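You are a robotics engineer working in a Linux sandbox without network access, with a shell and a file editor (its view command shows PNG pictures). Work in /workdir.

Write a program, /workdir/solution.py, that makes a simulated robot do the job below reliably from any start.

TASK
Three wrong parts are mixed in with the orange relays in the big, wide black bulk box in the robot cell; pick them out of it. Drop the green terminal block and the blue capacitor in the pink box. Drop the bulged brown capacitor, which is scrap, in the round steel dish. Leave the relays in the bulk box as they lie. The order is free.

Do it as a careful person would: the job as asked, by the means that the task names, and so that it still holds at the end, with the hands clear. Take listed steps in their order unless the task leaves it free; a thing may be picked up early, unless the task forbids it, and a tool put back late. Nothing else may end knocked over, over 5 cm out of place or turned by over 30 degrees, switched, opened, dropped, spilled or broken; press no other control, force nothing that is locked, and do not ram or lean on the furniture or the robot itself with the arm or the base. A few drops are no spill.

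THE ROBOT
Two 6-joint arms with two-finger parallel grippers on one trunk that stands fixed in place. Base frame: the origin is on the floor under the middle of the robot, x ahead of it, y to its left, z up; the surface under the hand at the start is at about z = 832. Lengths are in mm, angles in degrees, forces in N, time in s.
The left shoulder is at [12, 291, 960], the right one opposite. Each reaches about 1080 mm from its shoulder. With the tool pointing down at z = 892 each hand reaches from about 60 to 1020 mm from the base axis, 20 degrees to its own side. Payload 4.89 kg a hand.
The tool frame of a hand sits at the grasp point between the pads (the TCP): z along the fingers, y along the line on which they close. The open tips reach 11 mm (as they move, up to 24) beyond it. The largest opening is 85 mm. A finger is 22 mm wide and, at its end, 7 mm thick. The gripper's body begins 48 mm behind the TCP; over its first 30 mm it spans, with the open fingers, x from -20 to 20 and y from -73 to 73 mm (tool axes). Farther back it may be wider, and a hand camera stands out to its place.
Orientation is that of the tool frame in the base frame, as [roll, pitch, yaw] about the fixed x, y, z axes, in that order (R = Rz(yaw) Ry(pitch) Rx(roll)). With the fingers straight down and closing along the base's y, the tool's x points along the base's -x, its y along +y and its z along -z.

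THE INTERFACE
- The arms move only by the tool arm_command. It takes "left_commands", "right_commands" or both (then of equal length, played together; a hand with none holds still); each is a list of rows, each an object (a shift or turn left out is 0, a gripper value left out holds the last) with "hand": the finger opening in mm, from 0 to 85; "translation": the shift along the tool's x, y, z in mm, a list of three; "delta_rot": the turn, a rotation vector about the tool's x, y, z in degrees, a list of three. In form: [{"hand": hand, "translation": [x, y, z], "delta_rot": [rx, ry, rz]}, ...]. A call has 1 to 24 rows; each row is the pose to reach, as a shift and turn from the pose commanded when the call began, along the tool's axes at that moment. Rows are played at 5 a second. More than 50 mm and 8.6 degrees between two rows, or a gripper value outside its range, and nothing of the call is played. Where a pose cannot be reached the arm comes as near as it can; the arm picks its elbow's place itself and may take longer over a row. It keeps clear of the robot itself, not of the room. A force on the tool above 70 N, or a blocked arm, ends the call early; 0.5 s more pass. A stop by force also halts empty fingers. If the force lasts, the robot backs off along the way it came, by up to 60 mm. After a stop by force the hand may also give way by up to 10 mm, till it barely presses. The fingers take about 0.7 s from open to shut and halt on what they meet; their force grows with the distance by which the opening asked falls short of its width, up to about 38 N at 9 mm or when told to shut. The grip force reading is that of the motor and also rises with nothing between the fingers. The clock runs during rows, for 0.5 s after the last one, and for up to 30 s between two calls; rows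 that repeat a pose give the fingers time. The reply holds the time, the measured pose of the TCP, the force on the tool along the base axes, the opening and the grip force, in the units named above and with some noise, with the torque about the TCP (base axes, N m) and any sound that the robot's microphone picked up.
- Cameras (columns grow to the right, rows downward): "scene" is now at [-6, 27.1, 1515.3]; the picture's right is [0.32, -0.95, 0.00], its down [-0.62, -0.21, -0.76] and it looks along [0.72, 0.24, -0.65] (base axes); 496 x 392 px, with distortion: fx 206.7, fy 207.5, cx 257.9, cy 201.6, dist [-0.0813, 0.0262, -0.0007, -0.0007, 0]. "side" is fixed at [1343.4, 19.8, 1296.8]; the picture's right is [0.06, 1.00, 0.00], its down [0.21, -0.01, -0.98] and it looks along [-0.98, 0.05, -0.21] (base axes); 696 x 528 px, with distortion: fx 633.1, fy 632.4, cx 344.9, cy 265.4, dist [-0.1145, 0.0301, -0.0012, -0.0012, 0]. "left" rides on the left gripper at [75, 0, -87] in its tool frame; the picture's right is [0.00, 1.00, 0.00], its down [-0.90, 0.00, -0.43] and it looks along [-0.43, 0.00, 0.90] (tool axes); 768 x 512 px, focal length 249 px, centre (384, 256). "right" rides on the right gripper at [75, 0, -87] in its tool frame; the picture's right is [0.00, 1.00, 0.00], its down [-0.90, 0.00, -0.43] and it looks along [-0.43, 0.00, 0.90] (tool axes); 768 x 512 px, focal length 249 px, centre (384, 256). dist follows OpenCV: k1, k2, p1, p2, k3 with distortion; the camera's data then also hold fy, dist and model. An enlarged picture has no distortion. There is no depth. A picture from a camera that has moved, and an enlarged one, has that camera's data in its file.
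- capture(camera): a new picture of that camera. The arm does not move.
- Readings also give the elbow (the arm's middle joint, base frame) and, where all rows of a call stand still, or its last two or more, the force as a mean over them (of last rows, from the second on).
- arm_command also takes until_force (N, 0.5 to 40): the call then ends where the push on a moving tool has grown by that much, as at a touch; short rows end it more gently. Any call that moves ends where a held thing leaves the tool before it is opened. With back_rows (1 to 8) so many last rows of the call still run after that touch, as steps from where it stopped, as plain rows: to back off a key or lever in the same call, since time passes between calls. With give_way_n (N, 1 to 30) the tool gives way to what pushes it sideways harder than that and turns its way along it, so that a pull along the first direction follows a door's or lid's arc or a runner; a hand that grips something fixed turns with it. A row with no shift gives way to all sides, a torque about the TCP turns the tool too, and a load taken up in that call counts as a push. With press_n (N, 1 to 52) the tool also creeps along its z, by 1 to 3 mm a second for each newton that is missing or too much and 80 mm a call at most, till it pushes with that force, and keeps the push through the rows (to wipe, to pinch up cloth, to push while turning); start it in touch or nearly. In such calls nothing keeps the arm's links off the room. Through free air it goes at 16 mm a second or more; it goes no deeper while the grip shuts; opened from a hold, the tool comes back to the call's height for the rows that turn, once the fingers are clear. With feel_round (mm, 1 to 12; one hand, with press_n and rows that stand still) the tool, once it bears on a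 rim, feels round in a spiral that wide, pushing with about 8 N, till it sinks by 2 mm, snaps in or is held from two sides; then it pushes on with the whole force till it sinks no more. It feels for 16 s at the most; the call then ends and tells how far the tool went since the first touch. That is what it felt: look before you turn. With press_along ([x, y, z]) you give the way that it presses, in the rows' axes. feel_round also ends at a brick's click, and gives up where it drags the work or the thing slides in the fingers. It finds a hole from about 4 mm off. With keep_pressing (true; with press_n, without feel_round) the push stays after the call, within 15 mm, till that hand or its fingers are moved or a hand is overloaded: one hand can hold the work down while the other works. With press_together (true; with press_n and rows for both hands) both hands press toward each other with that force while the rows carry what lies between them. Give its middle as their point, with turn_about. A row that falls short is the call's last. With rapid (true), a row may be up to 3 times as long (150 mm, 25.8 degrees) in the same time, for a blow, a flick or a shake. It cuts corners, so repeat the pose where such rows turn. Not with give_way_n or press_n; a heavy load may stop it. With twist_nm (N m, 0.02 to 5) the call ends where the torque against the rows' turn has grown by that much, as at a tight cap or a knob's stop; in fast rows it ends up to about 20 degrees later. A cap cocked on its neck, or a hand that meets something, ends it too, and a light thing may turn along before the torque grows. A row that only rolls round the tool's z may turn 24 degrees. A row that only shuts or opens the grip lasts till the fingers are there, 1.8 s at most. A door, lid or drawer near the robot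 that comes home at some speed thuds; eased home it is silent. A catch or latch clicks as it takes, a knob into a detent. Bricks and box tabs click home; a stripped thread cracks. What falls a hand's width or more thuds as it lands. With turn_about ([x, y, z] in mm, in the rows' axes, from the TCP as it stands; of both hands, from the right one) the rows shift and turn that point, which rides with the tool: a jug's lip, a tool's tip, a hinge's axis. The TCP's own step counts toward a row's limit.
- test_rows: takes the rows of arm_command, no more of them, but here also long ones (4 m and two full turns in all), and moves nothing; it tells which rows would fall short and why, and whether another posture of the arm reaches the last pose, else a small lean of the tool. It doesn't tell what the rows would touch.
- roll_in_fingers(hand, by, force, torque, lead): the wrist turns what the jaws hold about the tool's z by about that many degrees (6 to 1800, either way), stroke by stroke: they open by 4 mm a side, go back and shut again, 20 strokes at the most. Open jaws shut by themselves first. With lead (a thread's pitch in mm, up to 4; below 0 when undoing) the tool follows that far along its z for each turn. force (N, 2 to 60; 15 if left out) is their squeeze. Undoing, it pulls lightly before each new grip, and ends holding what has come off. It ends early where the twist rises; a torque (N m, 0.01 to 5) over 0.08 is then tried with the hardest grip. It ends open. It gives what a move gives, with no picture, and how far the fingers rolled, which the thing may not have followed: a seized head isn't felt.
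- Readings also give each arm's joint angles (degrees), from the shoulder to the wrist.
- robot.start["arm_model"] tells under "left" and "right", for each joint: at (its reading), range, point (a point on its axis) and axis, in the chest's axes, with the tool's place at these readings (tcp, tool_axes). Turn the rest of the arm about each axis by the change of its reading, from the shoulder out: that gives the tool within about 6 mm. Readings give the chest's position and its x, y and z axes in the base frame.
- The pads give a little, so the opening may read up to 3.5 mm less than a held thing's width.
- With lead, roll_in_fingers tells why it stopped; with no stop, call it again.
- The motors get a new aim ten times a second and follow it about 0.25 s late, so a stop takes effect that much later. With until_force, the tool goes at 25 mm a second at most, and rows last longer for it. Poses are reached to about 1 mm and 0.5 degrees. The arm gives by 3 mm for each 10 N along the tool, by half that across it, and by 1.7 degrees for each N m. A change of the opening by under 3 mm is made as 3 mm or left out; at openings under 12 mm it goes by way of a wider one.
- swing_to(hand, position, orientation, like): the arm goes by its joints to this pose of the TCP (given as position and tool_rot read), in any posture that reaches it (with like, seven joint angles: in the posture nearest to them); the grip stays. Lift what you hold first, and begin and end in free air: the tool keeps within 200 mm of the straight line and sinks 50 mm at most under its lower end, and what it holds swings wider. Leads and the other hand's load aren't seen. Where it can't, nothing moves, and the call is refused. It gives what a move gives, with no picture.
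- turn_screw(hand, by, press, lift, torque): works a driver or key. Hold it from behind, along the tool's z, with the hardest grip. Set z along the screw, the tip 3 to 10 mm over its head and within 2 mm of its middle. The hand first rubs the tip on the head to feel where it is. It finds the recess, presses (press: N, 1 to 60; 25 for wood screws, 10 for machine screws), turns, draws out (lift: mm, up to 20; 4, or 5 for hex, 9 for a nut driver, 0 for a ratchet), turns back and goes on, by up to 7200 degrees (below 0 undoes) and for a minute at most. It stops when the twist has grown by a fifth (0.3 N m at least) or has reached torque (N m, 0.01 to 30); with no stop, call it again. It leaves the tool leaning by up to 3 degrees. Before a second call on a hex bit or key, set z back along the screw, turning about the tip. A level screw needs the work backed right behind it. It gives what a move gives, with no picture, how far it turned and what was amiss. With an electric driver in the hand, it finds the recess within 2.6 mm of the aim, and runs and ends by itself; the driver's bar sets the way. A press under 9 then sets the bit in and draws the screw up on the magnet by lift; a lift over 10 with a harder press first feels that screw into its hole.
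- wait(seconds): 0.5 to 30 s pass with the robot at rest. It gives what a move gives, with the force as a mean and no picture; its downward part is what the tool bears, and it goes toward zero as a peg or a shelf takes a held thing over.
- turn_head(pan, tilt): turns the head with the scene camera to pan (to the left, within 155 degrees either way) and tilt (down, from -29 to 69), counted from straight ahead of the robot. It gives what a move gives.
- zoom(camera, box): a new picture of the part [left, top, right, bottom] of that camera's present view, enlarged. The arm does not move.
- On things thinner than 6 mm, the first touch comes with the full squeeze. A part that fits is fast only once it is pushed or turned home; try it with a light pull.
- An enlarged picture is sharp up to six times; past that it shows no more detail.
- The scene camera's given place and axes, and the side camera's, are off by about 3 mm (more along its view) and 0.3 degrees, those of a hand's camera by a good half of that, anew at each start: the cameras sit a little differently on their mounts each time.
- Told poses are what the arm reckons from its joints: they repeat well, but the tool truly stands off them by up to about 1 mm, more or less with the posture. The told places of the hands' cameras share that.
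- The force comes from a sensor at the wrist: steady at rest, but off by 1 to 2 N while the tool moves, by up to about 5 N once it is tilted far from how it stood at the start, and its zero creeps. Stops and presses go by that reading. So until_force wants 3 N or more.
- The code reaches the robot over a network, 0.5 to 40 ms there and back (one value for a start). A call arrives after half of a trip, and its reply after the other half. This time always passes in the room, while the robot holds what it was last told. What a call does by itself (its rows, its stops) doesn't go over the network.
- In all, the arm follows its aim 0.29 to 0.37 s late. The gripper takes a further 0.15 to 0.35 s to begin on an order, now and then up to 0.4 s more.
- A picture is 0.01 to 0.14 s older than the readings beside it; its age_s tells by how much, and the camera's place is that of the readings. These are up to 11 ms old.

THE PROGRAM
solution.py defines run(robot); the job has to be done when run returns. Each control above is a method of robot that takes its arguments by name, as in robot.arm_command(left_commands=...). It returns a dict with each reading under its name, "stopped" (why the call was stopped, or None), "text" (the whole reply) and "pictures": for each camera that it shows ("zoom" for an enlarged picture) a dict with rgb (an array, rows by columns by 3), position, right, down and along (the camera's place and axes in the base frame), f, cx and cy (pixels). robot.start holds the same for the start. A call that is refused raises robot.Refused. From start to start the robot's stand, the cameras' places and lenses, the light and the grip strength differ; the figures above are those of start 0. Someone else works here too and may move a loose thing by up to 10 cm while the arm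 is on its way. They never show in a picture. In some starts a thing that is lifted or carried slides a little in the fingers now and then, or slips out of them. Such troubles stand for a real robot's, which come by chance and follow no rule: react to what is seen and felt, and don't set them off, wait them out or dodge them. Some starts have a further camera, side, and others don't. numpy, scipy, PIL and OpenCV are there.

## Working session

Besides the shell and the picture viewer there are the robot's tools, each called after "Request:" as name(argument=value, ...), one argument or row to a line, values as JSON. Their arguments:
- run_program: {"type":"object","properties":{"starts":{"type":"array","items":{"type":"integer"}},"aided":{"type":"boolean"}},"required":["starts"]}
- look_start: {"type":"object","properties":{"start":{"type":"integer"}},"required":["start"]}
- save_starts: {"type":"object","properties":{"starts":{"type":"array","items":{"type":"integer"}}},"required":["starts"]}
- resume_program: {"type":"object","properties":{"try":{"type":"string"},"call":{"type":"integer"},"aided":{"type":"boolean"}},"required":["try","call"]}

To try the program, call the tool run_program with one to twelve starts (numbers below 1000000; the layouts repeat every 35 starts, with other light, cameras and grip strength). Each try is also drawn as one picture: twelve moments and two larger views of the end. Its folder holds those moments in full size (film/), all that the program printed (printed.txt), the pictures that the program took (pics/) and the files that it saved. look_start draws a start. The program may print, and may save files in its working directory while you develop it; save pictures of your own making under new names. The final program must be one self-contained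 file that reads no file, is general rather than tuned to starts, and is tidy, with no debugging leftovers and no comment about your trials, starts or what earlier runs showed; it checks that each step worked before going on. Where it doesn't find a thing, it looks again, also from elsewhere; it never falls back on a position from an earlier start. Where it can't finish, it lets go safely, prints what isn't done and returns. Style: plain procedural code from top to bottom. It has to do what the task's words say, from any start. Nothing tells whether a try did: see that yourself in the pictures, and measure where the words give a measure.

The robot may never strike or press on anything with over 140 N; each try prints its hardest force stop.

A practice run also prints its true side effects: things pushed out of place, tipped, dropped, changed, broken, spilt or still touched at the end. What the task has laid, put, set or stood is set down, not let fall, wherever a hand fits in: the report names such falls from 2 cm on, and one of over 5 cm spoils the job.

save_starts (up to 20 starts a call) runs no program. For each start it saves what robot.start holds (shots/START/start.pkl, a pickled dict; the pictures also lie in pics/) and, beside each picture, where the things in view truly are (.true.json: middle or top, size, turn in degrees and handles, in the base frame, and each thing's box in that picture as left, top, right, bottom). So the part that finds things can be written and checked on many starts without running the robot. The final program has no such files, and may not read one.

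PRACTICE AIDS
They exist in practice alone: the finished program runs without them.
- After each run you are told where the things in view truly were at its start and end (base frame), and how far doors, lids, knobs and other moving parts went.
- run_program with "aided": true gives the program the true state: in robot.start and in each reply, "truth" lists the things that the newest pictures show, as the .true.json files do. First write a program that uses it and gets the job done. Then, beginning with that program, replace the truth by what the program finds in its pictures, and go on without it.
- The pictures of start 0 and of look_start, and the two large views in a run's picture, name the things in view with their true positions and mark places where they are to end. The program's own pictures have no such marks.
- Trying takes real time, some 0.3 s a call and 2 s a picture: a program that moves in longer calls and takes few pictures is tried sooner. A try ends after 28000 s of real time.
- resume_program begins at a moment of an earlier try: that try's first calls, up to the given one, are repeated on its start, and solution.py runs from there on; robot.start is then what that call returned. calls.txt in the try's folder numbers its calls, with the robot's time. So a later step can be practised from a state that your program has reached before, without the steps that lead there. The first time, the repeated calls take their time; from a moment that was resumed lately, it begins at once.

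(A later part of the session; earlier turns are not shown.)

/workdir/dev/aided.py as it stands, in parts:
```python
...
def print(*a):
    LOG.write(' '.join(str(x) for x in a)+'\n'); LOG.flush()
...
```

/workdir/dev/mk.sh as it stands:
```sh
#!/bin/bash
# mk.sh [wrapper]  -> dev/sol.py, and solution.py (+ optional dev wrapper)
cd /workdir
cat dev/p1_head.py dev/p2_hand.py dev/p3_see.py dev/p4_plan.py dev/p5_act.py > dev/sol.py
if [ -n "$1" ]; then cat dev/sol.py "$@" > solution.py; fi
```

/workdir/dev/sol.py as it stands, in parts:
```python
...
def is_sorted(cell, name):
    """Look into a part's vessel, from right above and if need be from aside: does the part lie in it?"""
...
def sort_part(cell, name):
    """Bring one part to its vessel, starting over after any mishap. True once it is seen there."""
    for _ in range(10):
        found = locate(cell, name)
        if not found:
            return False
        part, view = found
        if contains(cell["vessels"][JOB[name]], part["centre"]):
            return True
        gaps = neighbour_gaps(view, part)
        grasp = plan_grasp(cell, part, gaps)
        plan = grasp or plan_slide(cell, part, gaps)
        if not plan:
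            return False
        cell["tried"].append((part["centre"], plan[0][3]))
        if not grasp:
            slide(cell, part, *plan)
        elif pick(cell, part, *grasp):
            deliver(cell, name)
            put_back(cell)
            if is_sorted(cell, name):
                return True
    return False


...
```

```bash
cd /workdir; cat dev/t27.py; python dev/t27.py 3 027_start105:217,220,222,224,249,251 2>&1 | tail -3; head -40 runs/027_start105/log.txt | cut -c1-220
```

```text
import glob,cv2,numpy as np,sys
def Z(s): return sorted(glob.glob('runs/%s/pics/*_zoom.png'%s))
def tile(items,cols,w=384):
    ims=[]
    for s,i in items:
        im=cv2.resize(cv2.imread(Z(s)[i]),(w,w*2//3),interpolation=cv2.INTER_AREA); cv2.putText(im,'%s z%d'%(s[4:],i),(4,w*2//3-6),0,.5,(0,255,255),1); ims.append(im)
    while len(ims)%cols: ims.append(0*ims[0])
    cv2.imwrite('/tmp/v/a.png',np.vstack([np.hstack(ims[k:k+cols]) for k in range(0,len(ims),cols)]))
if __name__=='__main__':
    it=[]
    for a in sys.argv[2:]:
        r,idx=a.split(':'); it+=[(r,int(i)) for i in idx.split(',')]
    tile(it,int(sys.argv[1]))
    im=cv2.resize(cv2.imread(Z(s)[i]),(w,w*2//3),interpolation=cv2.INTER_AREA); cv2.putText(im,'%s z%d'%(s[4:],i),(4,w*2//3-6),0,.5,(0,255,255),1); ims.append(im)
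                             ~~~~^^^
IndexError: list index out of range
    #1 t345 0 rows  [ 695.8  100.9 1071.6   -0.3   -0.2    0.3] w 84.7 0.1 F [-0.8, 0.2, 0.0]  
    #2 t348 0 rows  [ 695.8  100.9 1071.6   -0.3   -0.2    0.3] w 84.7 0.0 F [-0.7, 0.4, -0.1]  
    #3 t350 8 rows  [ 629.8   49.4 1240.6    0.1   17.8    0. ] w 84.7 0.1 F [-0.1, 0.6, 0.3]  
    look 0 survey<run
    #5 t352 7 rows  [ 629.8 -110.  1229.8    0.1   18.3    0.1] w 84.7 0.1 F [0.2, 0.5, 0.2]  
    look 1 survey<run
   sightings ['pink '] -> [<pink  ('tub', 100, 100, 50) [756.  227.2 985.1] yaw -92 fit 0.88 seen 1.00 err [-2.  -0.8 -2.9]>] (0.9s)
   vessels_in  -> {<black ('tub', 280, 240, 85) [ 698.6 -124.4  977.2] yaw 0 fit 0.81 seen 1.00 err [-1.4  0.6 -0.8]>, <steel ('drum', 91, 91, 50) [620.5 102.  964.7] yaw 0 fit 0.85 seen 0.00 err [ 0.5  1.  -4.3]>, <pink
   viewing_pose  -> [ 638.6  -49.4 1181.7   90.     0.    -0. ] (0.1s)
    #7 t367 16 rows  [ 638.8  -49.4 1181.6   89.9   -0.2   -0.2] w 84.7 0.0 F [-0.2, 0.4, 0.0]  
    look 2 look_at<likely_spots
   seen_again  -> <black ('tub', 280, 240, 85) [ 698.6 -121.4  977.2] yaw 0 fit 0.51 seen 0.88 err [-1.4  3.6 -0.8]> (0.6s)
   glimpses ['green'] -> [] (0.0s)
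   viewing_pose  -> [ 631.7  143.3 1181.7   90.     0.    -0. ] (0.1s)
    #9 t370 8 rows  [ 631.7  143.4 1181.    89.9   -0.2   -0.2] w 84.7 0.0 F [-0.4, 0.8, 0.1]  
    look 3 look_at<likely_spots
   glimpses ['green'] -> [<green ('block', 23, 13, 19) [817.6 247.7 945.2] yaw 69 fit 0.50 seen 1.00 err [ 20.6  19.7 -27.8]>] (0.3s)
   viewing_pose  -> [ 870.1  312.7 1071.7  120.     0.    -0. ] (0.1s)
    #11 t374 13 rows  [ 870.4  313.3 1073.8  120.1    0.2    0.1] w 84.7 0.2 F [-0.1, 0.7, 0.1]  
      truth white stacking tray [875.0, 677.0, 986.0] 90.0 0
      truth white stacking tray [875.0, 676.0, 972.0] 90.0 0
      truth white stacking tray [875.0, 677.0, 959.0] 90.0 0
      truth white stacking tray [875.0, 676.0, 946.0] 90.0 0
    look 4 look_at<locate
   viewing_pose  -> [ 780.1  312.7 1071.7  120.     0.    -0. ] (0.1s)
    #13 t376 4 rows  [ 779.9  313.2 1071.5  120.1    0.3    0.1] w 84.7 0.2 F [0.1, 0.4, -0.1]  
      truth white stacking tray [875.0, 677.0, 986.0] 90.0 0
      truth white stacking tray [875.0, 676.0, 972.0] 90.0 0
      truth white stacking tray [875.0, 677.0, 959.0] 90.0 0
      truth white stacking tray [875.0, 676.0, 946.0] 90.0 0
    look 5 look_at<locate
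   sightings ['green'] -> [] (0.0s)
   viewing_pose  -> [ 578.6  -49.4 1181.7   90.     0.    -0. ] (0.2s)
    #15 t380 18 rows  [ 578.6  -49.5 1182.5   89.7   -0.1    0.1] w 84.7 0.1 F [-0.5, 0.8, -0.2]  
    look 6 look_at<likely_spots
   glimpses ['green'] -> [] (0.0s)
   viewing_pose  -> [ 711.   -59.1 1181.7   90.     7.9   -6.1] (0.2s)
    #17 t382 6 rows  [ 710.7  -58.5 1181.4   90.     7.8   -6.2] w 84.7 0.0 F [-0.1, 0.4, 0.0]  
    look 7 look_at<likely_spots
   glimpses ['green'] -> [] (0.0s)
```

```bash
cd /workdir; mkdir -p /tmp/v; python dev/t27.py 2 027_start105:1,2,3,4 2>&1 | tail -3
```

```text
(no output)
```

View /tmp/v/a.png

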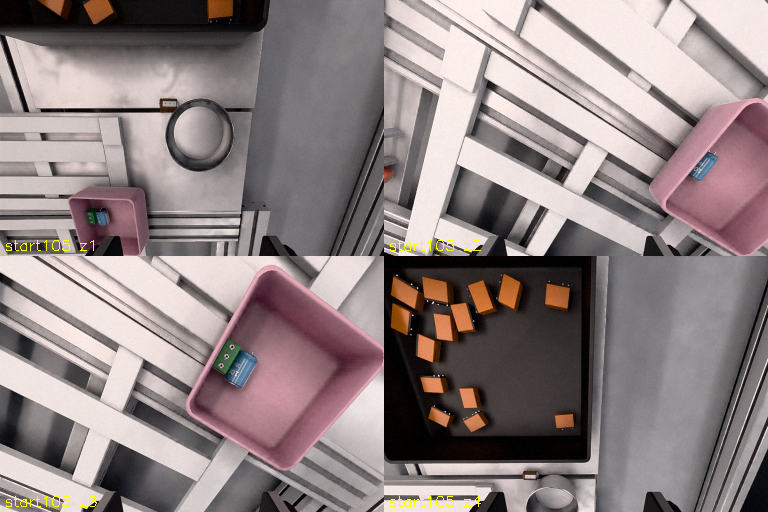

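```bash
cd /workdir; python - <<'E'
p='dev/p5_act.py'
s=open(p).read()
old="""        if not found:
            return False
        part, view = found"""
new="""        if not found:
            return is_sorted(cell, name)
        part, view = found"""
assert s.count(old)==1
open(p,'w').write(s.replace(old,new))
E
dev/mk.sh; cp dev/sol.py solution.py
python - <<'E'
import ast,re
src=open('/workdir/solution.py').read()
t=ast.parse(src)
names=[n.name for n in t.body if isinstance(n,ast.FunctionDef)]
for n in t.body:
    if isinstance(n,ast.Assign):
        for x in ast.walk(n):
            if isinstance(x,ast.Name) and isinstance(x.ctx,ast.Store): names.append(x.id)
    if isinstance(n,(ast.Import,ast.ImportFrom)):
        names+= [a.asname or a.name for a in n.names]
for n in names:
    c=len(re.findall(r'\b'+n+r'\b',src))
    if c<2: print('unused',n)
# unused locals / args
for f in t.body:
    if isinstance(f,ast.FunctionDef):
        st={x.id for x in ast.walk(f) if isinstance(x,ast.Name) and isinstance(x.ctx,ast.Store)}|{a.arg for a in f.args.args}
        ld={x.id for x in ast.walk(f) if isinstance(x,ast.Name) and isinstance(x.ctx,ast.Load)}
        u=st-ld-{'_'}
        if u: print(f.name,u)
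print(max(len(l) for l in src.splitlines()), len(src.splitlines()))
E
grep -nE "open\(|pickle|truth|debug|TODO|start [0-9]|imwrite" solution.py; grep -n "#" solution.py; tail -5 solution.py
```

```text
119 934
21:# Each way in which a thing can rest, the likeliest first: its form, then its length, width and height.
32:# How far from its vessel's middle each part is let go, so that one does not land on another.
34:# Of each vessel: corner radius, the inside's inset at the rim and at the floor, and the depth.
36:# Hue range, least saturation and least brightness, after white balance.
47:AHEAD_OF_FINGERS = [144, 0, 624, 320]   # the part of the hand camera's view that is enlarged
49:TOUCH = 5   # N
51:# Pairs of poses, high above the work, from which the left hand surveys the cell.
60:# ---------------------------------------------------------------- the hand and the arm
160:# ---------------------------------------------------------------- seeing
227:    # Brown has the relays' hue, but lacks their wide faces, which are bright or strong in colour.
242:            # The block's metal windows count half, and so do a capacitor's white stripe and bare end.
283:        # A capacitor's sleeve leaves the middle of its ends bare.
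461:    # The bulk box is nearly square; its rim tells which way round it stands.
484:# ---------------------------------------------------------------- planning
611:    hold = (height / 2 + shift * axes[:, 2, 0] - lowest) / -axes[:, 2, 2]   # from the part's middle to the tips
635:    # A roller turns under the fingertips: it lags behind them, so they begin a little behind its crest.
661:# ---------------------------------------------------------------- moving and looking
680:            # A turning hand swings its camera round; it does so farther from the feeder.
766:# ---------------------------------------------------------------- the job
817:    # Among the relays an early touch may be on one of them; elsewhere the ground's height is less sure.
922:        # A part that gives trouble gets a second round after the others.
                put_back(cell)
    for name in to_do:
        print(f"Not done: the {name} is not seen in the {JOB[name]}.")
    if not to_do:
        print("All three parts are sorted.")
```

Request:
run_program(
  starts=[140,141,142,143,144,145,146,147,148,149,150,151],
)

```text
start 140: the program ran to its end; ended at 130 s after 69 calls; force stops 0; side effects: none; picture: runs/030_start140/film.png
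truly, at the start (base frame, mm): green terminal block middle [680.0, -70.0, 946.0], turned 90.0 degrees; pink antistatic box middle [758.0, 228.0, 988.0], turned 90.0 degrees; blue capacitor middle [634.0, -110.0, 949.0], turned 90.0 degrees; bulged brown capacitor middle [689.0, -135.0, 949.0], turned 90.0 degrees; steel dish middle [620.0, 100.0, 969.0], turned 90.0 degrees; orange relay middle [600.0, -205.0, 947.0], turned 171.0 degrees; orange relay middle [595.0, -43.0, 947.0], turned 4.0 degrees; orange relay middle [661.0, -209.0, 947.0], turned -113.0 degrees; black bulk box middle [700.0, -125.0, 978.0], turned 90.0 degrees; orange relay middle [698.0, -202.0, 947.0], turned -75.0 degrees; orange relay middle [723.0, -182.0, 947.0], turned 96.0 degrees; orange relay middle [751.0, -209.0, 947.0], turned -11.0 degrees; orange relay middle [754.0, -171.0, 947.0], turned -98.0 degrees; orange relay middle [743.0, -80.0, 947.0], turned -89.0 degrees; orange relay middle [739.0, -40.0, 947.0], turned -152.0 degrees; orange relay middle [785.0, -147.0, 947.0], turned -112.0 degrees
truly, at the end (base frame, mm): green terminal block middle [775.0, 229.0, 972.0], turned 0.0 degrees; pink antistatic box middle [758.0, 228.0, 988.0], turned 90.0 degrees; blue capacitor middle [739.0, 229.0, 978.0], turned 87.0 degrees; bulged brown capacitor middle [625.0, 102.0, 957.0], turned 90.0 degrees; steel dish middle [620.0, 100.0, 969.0], turned 90.0 degrees; orange relay middle [739.0, -40.0, 947.0], turned -152.0 degrees; orange relay middle [595.0, -43.0, 947.0], turned 4.0 degrees; narrow white tray middle [870.0, 150.0, 953.0], turned 90.0 degrees; orange relay middle [794.0, -53.0, 947.0], turned 148.0 degrees; orange relay middle [743.0, -80.0, 947.0], turned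 -89.0 degrees; black bulk box middle [700.0, -125.0, 978.0], turned 90.0 degrees; orange relay middle [790.0, -101.0, 947.0], turned 177.0 degrees; orange relay middle [785.0, -147.0, 947.0], turned -112.0 degrees; orange relay middle [754.0, -171.0, 947.0], turned -98.0 degrees; orange relay middle [724.0, -182.0, 947.0], turned 96.0 degrees; orange relay middle [805.0, -179.0, 947.0], turned 64.0 degrees
All three parts are sorted.

start 141: the program ran to its end; ended at 166 s after 73 calls; force stops 0; side effects: none; picture: runs/030_start141/film.png
truly, at the start (base frame, mm): green terminal block middle [730.0, -170.0, 946.0], turned 90.0 degrees; pink antistatic box middle [808.0, 128.0, 988.0], turned 90.0 degrees; blue capacitor middle [684.0, -210.0, 949.0], turned 90.0 degrees; bulged brown capacitor middle [739.0, -235.0, 949.0], turned 90.0 degrees; steel dish middle [670.0, 0.0, 969.0], turned 90.0 degrees; orange relay middle [650.0, -305.0, 947.0], turned 171.0 degrees; orange relay middle [645.0, -143.0, 947.0], turned 4.0 degrees; orange relay middle [711.0, -309.0, 947.0], turned -113.0 degrees; black bulk box middle [750.0, -225.0, 978.0], turned 90.0 degrees; orange relay middle [748.0, -302.0, 947.0], turned -75.0 degrees; orange relay middle [773.0, -282.0, 947.0], turned 96.0 degrees; orange relay middle [801.0, -309.0, 947.0], turned -11.0 degrees; orange relay middle [804.0, -271.0, 947.0], turned -98.0 degrees; orange relay middle [793.0, -180.0, 947.0], turned -89.0 degrees; orange relay middle [789.0, -140.0, 947.0], turned -152.0 degrees
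truly, at the end (base frame, mm): green terminal block middle [835.0, 127.0, 971.0], turned 1.0 degrees; pink antistatic box middle [808.0, 128.0, 988.0], turned 90.0 degrees; blue capacitor middle [797.0, 122.0, 977.0], turned -92.0 degrees; bulged brown capacitor middle [679.0, -1.0, 957.0], turned -90.0 degrees; steel dish middle [670.0, 0.0, 969.0], turned 90.0 degrees; orange relay middle [789.0, -140.0, 947.0], turned -152.0 degrees; orange relay middle [646.0, -143.0, 947.0], turned 4.0 degrees; narrow white tray middle [920.0, 50.0, 953.0], turned 90.0 degrees; orange relay middle [844.0, -153.0, 947.0], turned 148.0 degrees; orange relay middle [793.0, -180.0, 947.0], turned -89.0 degrees; black bulk box middle [750.0, -225.0, 978.0], turned 90.0 degrees; orange relay middle [840.0, -201.0, 947.0], turned 177.0 degrees; orange relay middle [835.0, -247.0, 947.0], turned -112.0 degrees; orange relay middle [804.0, -271.0, 947.0], turned -98.0 degrees; orange relay middle [774.0, -282.0, 947.0], turned 96.0 degrees; orange relay middle [855.0, -279.0, 947.0], turned 64.0 degrees
All three parts are sorted.

start 142: the program ran to its end; ended at 159 s after 80 calls; force stops 0; side effects: none; picture: runs/030_start142/film.png
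truly, at the start (base frame, mm): green terminal block middle [680.0, -120.0, 946.0], turned 90.0 degrees; pink antistatic box middle [758.0, 178.0, 988.0], turned 90.0 degrees; blue capacitor middle [634.0, -160.0, 949.0], turned 90.0 degrees; bulged brown capacitor middle [689.0, -185.0, 949.0], turned 90.0 degrees; steel dish middle [620.0, 50.0, 969.0], turned 90.0 degrees; orange relay middle [600.0, -255.0, 947.0], turned 171.0 degrees; orange relay middle [661.0, -259.0, 947.0], turned -113.0 degrees; orange relay middle [698.0, -252.0, 947.0], turned -75.0 degrees; orange relay middle [595.0, -93.0, 947.0], turned 4.0 degrees; black bulk box middle [700.0, -175.0, 978.0], turned 90.0 degrees; orange relay middle [723.0, -232.0, 947.0], turned 96.0 degrees; orange relay middle [751.0, -259.0, 947.0], turned -11.0 degrees; orange relay middle [754.0, -221.0, 947.0], turned -98.0 degrees; orange relay middle [743.0, -130.0, 947.0], turned -89.0 degrees; orange relay middle [790.0, -259.0, 947.0], turned 150.0 degrees; orange relay middle [785.0, -197.0, 947.0], turned -112.0 degrees
truly, at the end (base frame, mm): green terminal block middle [773.0, 178.0, 972.0], turned -179.0 degrees; pink antistatic box middle [758.0, 178.0, 988.0], turned 90.0 degrees; blue capacitor middle [738.0, 177.0, 978.0], turned 88.0 degrees; bulged brown capacitor middle [611.0, 49.0, 957.0], turned 90.0 degrees; steel dish middle [620.0, 50.0, 969.0], turned 90.0 degrees; orange relay middle [739.0, -90.0, 947.0], turned -152.0 degrees; narrow white tray middle [870.0, 100.0, 953.0], turned 90.0 degrees; orange relay middle [794.0, -103.0, 947.0], turned 148.0 degrees; orange relay middle [743.0, -130.0, 947.0], turned -89.0 degrees; black bulk box middle [700.0, -175.0, 978.0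], turned 90.0 degrees; orange relay middle [790.0, -151.0, 947.0], turned 177.0 degrees; orange relay middle [785.0, -197.0, 947.0], turned -112.0 degrees; orange relay middle [754.0, -221.0, 947.0], turned -98.0 degrees; orange relay middle [723.0, -232.0, 947.0], turned 96.0 degrees; orange relay middle [805.0, -229.0, 947.0], turned 64.0 degrees; orange relay middle [698.0, -252.0, 947.0], turned -75.0 degrees
All three parts are sorted.

start 143: the program ran to its end; ended at 136 s after 69 calls; force stops 0; side effects: none; picture: runs/030_start143/film.png
truly, at the start (base frame, mm): green terminal block middle [680.0, -70.0, 946.0], turned 90.0 degrees; pink antistatic box middle [758.0, 228.0, 988.0], turned 90.0 degrees; blue capacitor middle [634.0, -110.0, 949.0], turned 90.0 degrees; bulged brown capacitor middle [689.0, -135.0, 949.0], turned 90.0 degrees; steel dish middle [620.0, 100.0, 969.0], turned 90.0 degrees; orange relay middle [600.0, -205.0, 947.0], turned 171.0 degrees; orange relay middle [595.0, -43.0, 947.0], turned 4.0 degrees; orange relay middle [661.0, -209.0, 947.0], turned -113.0 degrees; black bulk box middle [700.0, -125.0, 978.0], turned 90.0 degrees; orange relay middle [698.0, -202.0, 947.0], turned -75.0 degrees; orange relay middle [723.0, -182.0, 947.0], turned 96.0 degrees; orange relay middle [751.0, -209.0, 947.0], turned -11.0 degrees; orange relay middle [754.0, -171.0, 947.0], turned -98.0 degrees; orange relay middle [743.0, -80.0, 947.0], turned -89.0 degrees; orange relay middle [739.0, -40.0, 947.0], turned -152.0 degrees
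truly, at the end (base frame, mm): green terminal block middle [773.0, 229.0, 972.0], turned -179.0 degrees; pink antistatic box middle [758.0, 228.0, 988.0], turned 90.0 degrees; blue capacitor middle [738.0, 230.0, 978.0], turned 88.0 degrees; bulged brown capacitor middle [625.0, 103.0, 957.0], turned 90.0 degrees; steel dish middle [620.0, 100.0, 969.0], turned 90.0 degrees; orange relay middle [739.0, -40.0, 947.0], turned -152.0 degrees; orange relay middle [595.0, -43.0, 947.0], turned 4.0 degrees; narrow white tray middle [870.0, 150.0, 953.0], turned 90.0 degrees; orange relay middle [794.0, -53.0, 947.0], turned 148.0 degrees; orange relay middle [743.0, -80.0, 947.0], turned -89.0 degrees; black bulk box middle [700.0, -125.0, 978.0], turned 90.0 degrees; orange relay middle [790.0, -101.0, 947.0], turned 177.0 degrees; orange relay middle [785.0, -147.0, 947.0], turned -112.0 degrees; orange relay middle [754.0, -171.0, 947.0], turned -98.0 degrees; orange relay middle [723.0, -182.0, 947.0], turned 96.0 degrees; orange relay middle [805.0, -179.0, 947.0], turned 64.0 degrees
All three parts are sorted.

start 144: the program ran to its end; ended at 166 s after 73 calls; force stops 0; side effects: none; picture: runs/030_start144/film.png
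truly, at the start (base frame, mm): green terminal block middle [730.0, -170.0, 946.0], turned 90.0 degrees; pink antistatic box middle [808.0, 128.0, 988.0], turned 90.0 degrees; blue capacitor middle [684.0, -210.0, 949.0], turned 90.0 degrees; bulged brown capacitor middle [739.0, -235.0, 949.0], turned 90.0 degrees; steel dish middle [670.0, 0.0, 969.0], turned 90.0 degrees; orange relay middle [645.0, -143.0, 947.0], turned 4.0 degrees; orange relay middle [650.0, -305.0, 947.0], turned 171.0 degrees; orange relay middle [711.0, -309.0, 947.0], turned -113.0 degrees; orange relay middle [748.0, -302.0, 947.0], turned -75.0 degrees; black bulk box middle [750.0, -225.0, 978.0], turned 90.0 degrees
truly, at the end (base frame, mm): green terminal block middle [829.0, 127.0, 971.0], turned 0.0 degrees; pink antistatic box middle [808.0, 128.0, 988.0], turned 90.0 degrees; blue capacitor middle [801.0, 127.0, 976.0], turned -88.0 degrees; bulged brown capacitor middle [676.0, 0.0, 957.0], turned -91.0 degrees; steel dish middle [670.0, 0.0, 969.0], turned 90.0 degrees; orange relay middle [789.0, -140.0, 947.0], turned -152.0 degrees; orange relay middle [646.0, -143.0, 947.0], turned 4.0 degrees; narrow white tray middle [920.0, 50.0, 953.0], turned 90.0 degrees; orange relay middle [844.0, -153.0, 947.0], turned 148.0 degrees; orange relay middle [793.0, -181.0, 947.0], turned -89.0 degrees; black bulk box middle [751.0, -225.0, 978.0], turned 90.0 degrees; orange relay middle [841.0, -201.0, 947.0], turned 177.0 degrees; orange relay middle [836.0, -247.0, 947.0], turned -112.0 degrees; orange relay middle [805.0, -271.0, 947.0], turned -98.0 degrees; orange relay middle [774.0, -282.0, 947.0], turned 96.0 degrees; orange relay middle [856.0, -279.0, 947.0], turned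 64.0 degrees
All three parts are sorted.

start 145: the program ran to its end; ended at 136 s after 69 calls; force stops 0; side effects: none; picture: runs/030_start145/film.png
truly, at the start (base frame, mm): green terminal block middle [680.0, -120.0, 946.0], turned 90.0 degrees; pink antistatic box middle [758.0, 178.0, 988.0], turned 90.0 degrees; blue capacitor middle [634.0, -160.0, 949.0], turned 90.0 degrees; bulged brown capacitor middle [689.0, -185.0, 949.0], turned 90.0 degrees; steel dish middle [620.0, 50.0, 969.0], turned 90.0 degrees; orange relay middle [595.0, -93.0, 947.0], turned 4.0 degrees
truly, at the end (base frame, mm): green terminal block middle [772.0, 176.0, 972.0], turned -179.0 degrees; pink antistatic box middle [758.0, 178.0, 988.0], turned 90.0 degrees; blue capacitor middle [740.0, 173.0, 978.0], turned 85.0 degrees; bulged brown capacitor middle [604.0, 49.0, 957.0], turned 90.0 degrees; steel dish middle [620.0, 50.0, 969.0], turned 90.0 degrees; orange relay middle [739.0, -90.0, 947.0], turned -152.0 degrees; orange relay middle [595.0, -93.0, 947.0], turned 4.0 degrees; orange relay middle [794.0, -103.0, 947.0], turned 148.0 degrees; narrow white tray middle [870.0, 100.0, 953.0], turned 90.0 degrees; orange relay middle [743.0, -130.0, 947.0], turned -89.0 degrees; black bulk box middle [700.0, -175.0, 978.0], turned 90.0 degrees; orange relay middle [790.0, -151.0, 947.0], turned 177.0 degrees; orange relay middle [785.0, -197.0, 947.0], turned -112.0 degrees; orange relay middle [754.0, -221.0, 947.0], turned -98.0 degrees; orange relay middle [723.0, -232.0, 947.0], turned 96.0 degrees; orange relay middle [805.0, -229.0, 947.0], turned 64.0 degrees
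All three parts are sorted.

start 146: the program ran to its end; ended at 136 s after 69 calls; force stops 0; side effects: none; picture: runs/030_start146/film.png
truly, at the start (base frame, mm): green terminal block middle [680.0, -70.0, 946.0], turned 90.0 degrees; pink antistatic box middle [758.0, 228.0, 988.0], turned 90.0 degrees; blue capacitor middle [634.0, -110.0, 949.0], turned 90.0 degrees; bulged brown capacitor middle [689.0, -135.0, 949.0], turned 90.0 degrees; steel dish middle [620.0, 100.0, 969.0], turned 90.0 degrees; orange relay middle [595.0, -43.0, 947.0], turned 4.0 degrees; orange relay middle [600.0, -205.0, 947.0], turned 171.0 degrees
truly, at the end (base frame, mm): green terminal block middle [772.0, 226.0, 972.0], turned 179.0 degrees; pink antistatic box middle [758.0, 228.0, 988.0], turned 90.0 degrees; blue capacitor middle [736.0, 226.0, 978.0], turned 88.0 degrees; bulged brown capacitor middle [619.0, 97.0, 957.0], turned 91.0 degrees; steel dish middle [620.0, 100.0, 969.0], turned 90.0 degrees; orange relay middle [739.0, -40.0, 947.0], turned -152.0 degrees; orange relay middle [595.0, -43.0, 947.0], turned 4.0 degrees; orange relay middle [794.0, -53.0, 947.0], turned 148.0 degrees; narrow white tray middle [870.0, 150.0, 953.0], turned 90.0 degrees; orange relay middle [743.0, -80.0, 947.0], turned -89.0 degrees; black bulk box middle [700.0, -125.0, 978.0], turned 90.0 degrees; orange relay middle [790.0, -101.0, 947.0], turned 177.0 degrees; orange relay middle [785.0, -147.0, 947.0], turned -112.0 degrees; orange relay middle [754.0, -171.0, 947.0], turned -98.0 degrees; orange relay middle [723.0, -182.0, 947.0], turned 96.0 degrees; orange relay middle [805.0, -179.0, 947.0], turned 64.0 degrees
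All three parts are sorted.

start 147: the program ran to its end; ended at 163 s after 73 calls; force stops 0; side effects: none; picture: runs/030_start147/film.png
truly, at the start (base frame, mm): green terminal block middle [730.0, -170.0, 946.0], turned 90.0 degrees; pink antistatic box middle [808.0, 128.0, 988.0], turned 90.0 degrees; blue capacitor middle [684.0, -210.0, 949.0], turned 90.0 degrees; bulged brown capacitor middle [739.0, -235.0, 949.0], turned 90.0 degrees; steel dish middle [670.0, 0.0, 969.0], turned 90.0 degrees; orange relay middle [646.0, -142.0, 947.0], turned 4.0 degrees; orange relay middle [650.0, -304.0, 947.0], turned 171.0 degrees; orange relay middle [711.0, -308.0, 947.0], turned -113.0 degrees; black bulk box middle [750.0, -225.0, 978.0], turned 90.0 degrees
truly, at the end (base frame, mm): green terminal block middle [836.0, 130.0, 970.0], turned -4.0 degrees; pink antistatic box middle [808.0, 128.0, 988.0], turned 90.0 degrees; blue capacitor middle [792.0, 131.0, 977.0], turned -86.0 degrees; bulged brown capacitor middle [679.0, -6.0, 957.0], turned -91.0 degrees; steel dish middle [670.0, 0.0, 969.0], turned 90.0 degrees; orange relay middle [789.0, -139.0, 947.0], turned -152.0 degrees; orange relay middle [646.0, -142.0, 947.0], turned 4.0 degrees; narrow white tray middle [920.0, 50.0, 953.0], turned 90.0 degrees; orange relay middle [844.0, -152.0, 947.0], turned 148.0 degrees; orange relay middle [793.0, -180.0, 947.0], turned -89.0 degrees; black bulk box middle [750.0, -225.0, 978.0], turned 90.0 degrees; orange relay middle [840.0, -201.0, 947.0], turned 177.0 degrees; orange relay middle [836.0, -247.0, 947.0], turned -112.0 degrees; orange relay middle [804.0, -271.0, 947.0], turned -98.0 degrees; orange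 relay middle [774.0, -282.0, 947.0], turned 96.0 degrees; orange relay middle [855.0, -279.0, 947.0], turned 64.0 degrees
All three parts are sorted.

start 148: the program ran to its end; ended at 139 s after 69 calls; force stops 0; side effects: none; picture: runs/030_start148/film.png
truly, at the start (base frame, mm): green terminal block middle [680.0, -120.0, 946.0], turned 90.0 degrees; pink antistatic box middle [758.0, 178.0, 988.0], turned 90.0 degrees; blue capacitor middle [634.0, -160.0, 949.0], turned 90.0 degrees; bulged brown capacitor middle [689.0, -185.0, 949.0], turned 90.0 degrees; steel dish middle [620.0, 50.0, 969.0], turned 90.0 degrees; orange relay middle [595.0, -93.0, 947.0], turned 4.0 degrees; orange relay middle [600.0, -255.0, 947.0], turned 171.0 degrees
truly, at the end (base frame, mm): green terminal block middle [773.0, 176.0, 972.0], turned 180.0 degrees; pink antistatic box middle [758.0, 178.0, 988.0], turned 90.0 degrees; blue capacitor middle [737.0, 177.0, 978.0], turned 89.0 degrees; bulged brown capacitor middle [603.0, 50.0, 957.0], turned 87.0 degrees; steel dish middle [620.0, 50.0, 969.0], turned 90.0 degrees; orange relay middle [739.0, -90.0, 947.0], turned -152.0 degrees; orange relay middle [595.0, -93.0, 947.0], turned 4.0 degrees; narrow white tray middle [870.0, 100.0, 953.0], turned 90.0 degrees; orange relay middle [794.0, -103.0, 947.0], turned 148.0 degrees; orange relay middle [743.0, -130.0, 947.0], turned -89.0 degrees; black bulk box middle [700.0, -175.0, 978.0], turned 90.0 degrees; orange relay middle [790.0, -151.0, 947.0], turned 177.0 degrees; orange relay middle [785.0, -197.0, 947.0], turned -112.0 degrees; orange relay middle [754.0, -221.0, 947.0], turned -98.0 degrees; orange relay middle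 [723.0, -232.0, 947.0], turned 96.0 degrees; orange relay middle [805.0, -229.0, 947.0], turned 64.0 degrees
All three parts are sorted.

start 149: the program ran to its end; ended at 148 s after 79 calls; force stops 0; side effects: none; picture: runs/030_start149/film.png
truly, at the start (base frame, mm): green terminal block middle [680.0, -70.0, 946.0], turned 90.0 degrees; pink antistatic box middle [758.0, 228.0, 988.0], turned 90.0 degrees; blue capacitor middle [634.0, -110.0, 949.0], turned 90.0 degrees; bulged brown capacitor middle [689.0, -135.0, 949.0], turned 90.0 degrees; steel dish middle [620.0, 100.0, 969.0], turned 90.0 degrees; orange relay middle [600.0, -205.0, 947.0], turned 171.0 degrees; orange relay middle [661.0, -209.0, 947.0], turned -113.0 degrees; orange relay middle [595.0, -43.0, 947.0], turned 4.0 degrees; orange relay middle [698.0, -202.0, 947.0], turned -75.0 degrees; black bulk box middle [700.0, -125.0, 978.0], turned 90.0 degrees; orange relay middle [723.0, -182.0, 947.0], turned 96.0 degrees
truly, at the end (base frame, mm): green terminal block middle [774.0, 227.0, 972.0], turned -1.0 degrees; pink antistatic box middle [758.0, 228.0, 988.0], turned 90.0 degrees; blue capacitor middle [737.0, 227.0, 978.0], turned -91.0 degrees; bulged brown capacitor middle [617.0, 100.0, 957.0], turned 90.0 degrees; steel dish middle [620.0, 100.0, 969.0], turned 90.0 degrees; orange relay middle [739.0, -40.0, 947.0], turned -152.0 degrees; orange relay middle [595.0, -43.0, 947.0], turned 4.0 degrees; narrow white tray middle [870.0, 150.0, 953.0], turned 90.0 degrees; orange relay middle [794.0, -53.0, 947.0], turned 148.0 degrees; orange relay middle [743.0, -80.0, 947.0], turned -89.0 degrees; black bulk box middle [700.0, -125.0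, 978.0], turned 90.0 degrees; orange relay middle [790.0, -101.0, 947.0], turned 177.0 degrees; orange relay middle [785.0, -147.0, 947.0], turned -112.0 degrees; orange relay middle [754.0, -171.0, 947.0], turned -98.0 degrees; orange relay middle [723.0, -182.0, 947.0], turned 96.0 degrees; orange relay middle [805.0, -179.0, 947.0], turned 64.0 degrees
All three parts are sorted.

start 150: the program ran to its end; ended at 166 s after 73 calls; force stops 0; side effects: none; picture: runs/030_start150/film.png
truly, at the start (base frame, mm): green terminal block middle [730.0, -170.0, 946.0], turned 90.0 degrees; pink antistatic box middle [808.0, 128.0, 988.0], turned 90.0 degrees; blue capacitor middle [684.0, -210.0, 949.0], turned 90.0 degrees; bulged brown capacitor middle [739.0, -235.0, 949.0], turned 90.0 degrees; steel dish middle [670.0, 0.0, 969.0], turned 90.0 degrees; orange relay middle [645.0, -143.0, 947.0], turned 4.0 degrees; orange relay middle [650.0, -305.0, 947.0], turned 171.0 degrees; orange relay middle [711.0, -309.0, 947.0], turned -113.0 degrees; black bulk box middle [750.0, -225.0, 978.0], turned 90.0 degrees
truly, at the end (base frame, mm): green terminal block middle [836.0, 127.0, 970.0], turned 4.0 degrees; pink antistatic box middle [808.0, 128.0, 988.0], turned 90.0 degrees; blue capacitor middle [798.0, 128.0, 977.0], turned -89.0 degrees; bulged brown capacitor middle [678.0, -3.0, 957.0], turned -88.0 degrees; steel dish middle [670.0, 0.0, 969.0], turned 90.0 degrees; orange relay middle [789.0, -140.0, 947.0], turned -152.0 degrees; orange relay middle [646.0, -143.0, 947.0], turned 4.0 degrees; orange relay middle [844.0, -153.0, 947.0], turned 148.0 degrees; narrow white tray middle [920.0, 50.0, 953.0], turned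 90.0 degrees; orange relay middle [793.0, -180.0, 947.0], turned -89.0 degrees; black bulk box middle [750.0, -225.0, 978.0], turned 90.0 degrees; orange relay middle [840.0, -201.0, 947.0], turned 177.0 degrees; orange relay middle [835.0, -247.0, 947.0], turned -112.0 degrees; orange relay middle [804.0, -271.0, 947.0], turned -98.0 degrees; orange relay middle [774.0, -282.0, 947.0], turned 96.0 degrees; orange relay middle [855.0, -279.0, 947.0], turned 64.0 degrees
All three parts are sorted.

start 151: the program ran to its end; ended at 138 s after 69 calls; force stops 0; side effects: none; picture: runs/030_start151/film.png
truly, at the start (base frame, mm): green terminal block middle [680.0, -120.0, 946.0], turned 90.0 degrees; pink antistatic box middle [758.0, 178.0, 988.0], turned 90.0 degrees; blue capacitor middle [634.0, -160.0, 949.0], turned 90.0 degrees; bulged brown capacitor middle [689.0, -185.0, 949.0], turned 90.0 degrees; steel dish middle [620.0, 50.0, 969.0], turned 90.0 degrees; orange relay middle [600.0, -255.0, 947.0], turned 171.0 degrees; orange relay middle [595.0, -93.0, 947.0], turned 4.0 degrees; orange relay middle [661.0, -259.0, 947.0], turned -113.0 degrees; black bulk box middle [700.0, -175.0, 978.0], turned 90.0 degrees; orange relay middle [698.0, -252.0, 947.0], turned -75.0 degrees; orange relay middle [723.0, -232.0, 947.0], turned 96.0 degrees
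truly, at the end (base frame, mm): green terminal block middle [773.0, 178.0, 972.0], turned -180.0 degrees; pink antistatic box middle [758.0, 178.0, 988.0], turned 90.0 degrees; blue capacitor middle [737.0, 178.0, 978.0], turned 88.0 degrees; bulged brown capacitor middle [604.0, 50.0, 957.0], turned 88.0 degrees; steel dish middle [620.0, 50.0, 969.0], turned 90.0 degrees; orange relay middle [739.0, -90.0, 947.0], turned -152.0 degrees; orange relay middle [595.0, -93.0, 947.0], turned 4.0 degrees; narrow white tray middle [870.0, 100.0, 953.0], turned 90.0 degrees; orange relay middle [794.0, -103.0, 947.0], turned 148.0 degrees; orange relay middle [743.0, -130.0, 947.0], turned -89.0 degrees; black bulk box middle [700.0, -175.0, 978.0], turned 90.0 degrees; orange relay middle [790.0, -151.0, 947.0], turned 177.0 degrees; orange relay middle [785.0, -197.0, 947.0], turned -112.0 degrees; orange relay middle [754.0, -221.0, 947.0], turned -98.0 degrees; orange relay middle [723.0, -232.0, 947.0], turned 96.0 degrees; orange relay middle [805.0, -229.0, 947.0], turned 64.0 degrees
All three parts are sorted.
```

```bash
cd /workdir; for s in 142 149 144; do echo == $s; awk '{print $4}' runs/030_start$s/calls.txt | sed 's/arm_command/a/;s/capture/c/;s/zoom/Z/' | tr -d '\n'; echo; done; head -5 runs/030_start144/calls.txt | cut -c1-300; grep -ihE "stop|thud|left the" runs/030_start1*/calls.txt | cut -c1-200 | head
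```

```text
== 142
aaacacaZaZaZaacaaZaZaZaaacaaaaacaaaaaZaZaZaZaacaaaaacaaaaaZaZaZaZaacaaaaacaaaaaZ
== 149
aaacacaZaZaZaacaaaaacaaaaaZaZaZaZaacaaZaZaZaacaaaaacaaaaaZaZaZaZaacaaaaacaaaaaZ
== 144
aaacacaZaZaZaacaaaaacaaaaaZaZaZaZaaacaaaaaacaaaaaZaZaZaZaaacaaaaaacaaaaaZ
1 2.8 s arm_command
2 5.5 s arm_command
3 7.6 s arm_command
4 7.6 s capture
5 9.9 s arm_command
```

View /workdir/runs/030_start144/film.png

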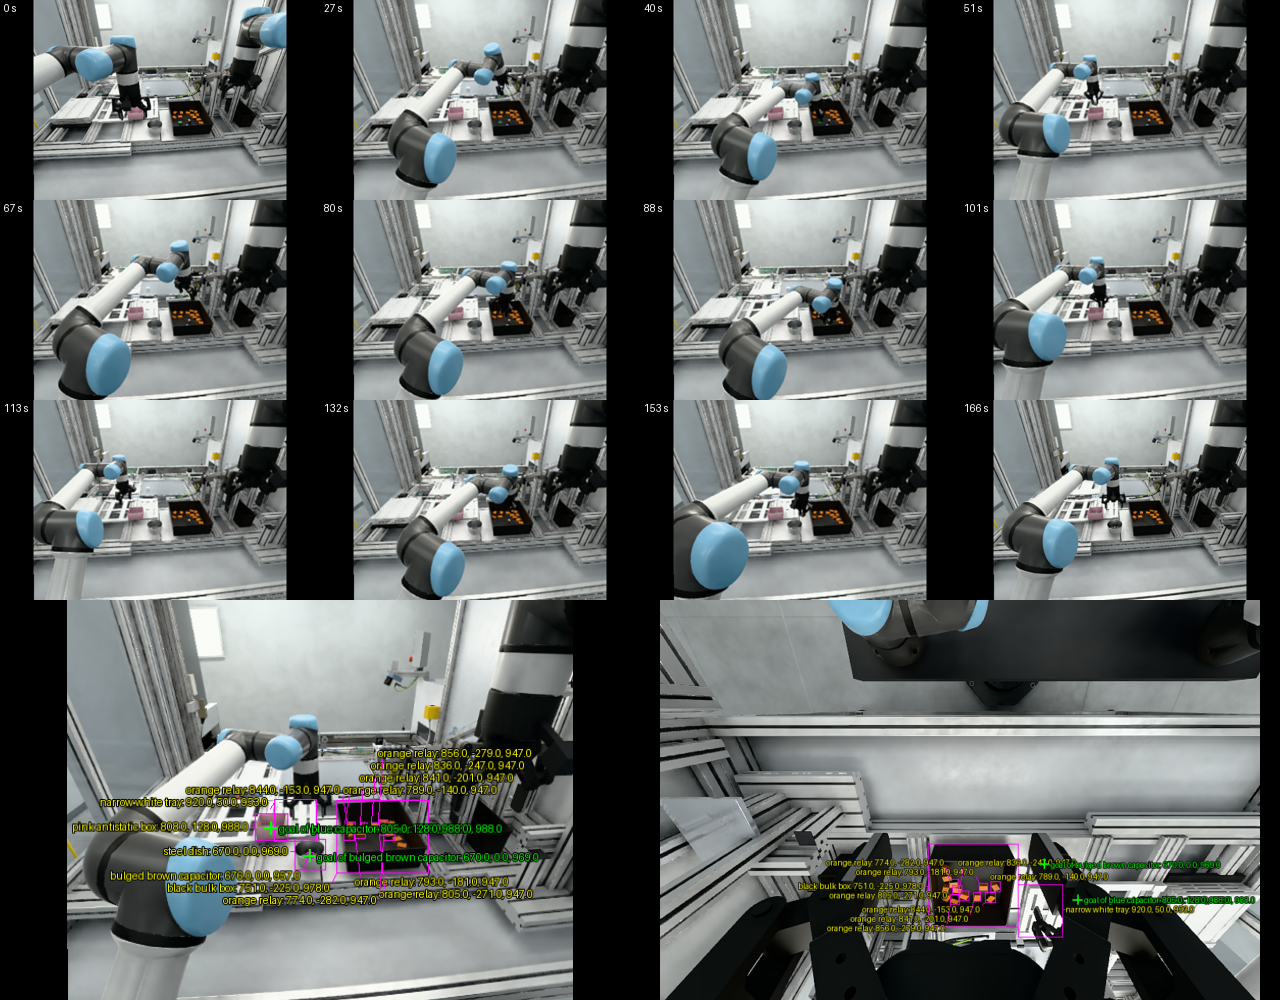

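```bash
cd /workdir; python dev/t27.py 4 030_start142:0,2,3,5 030_start149:4,6,7,9
```

```text
(no output)
```

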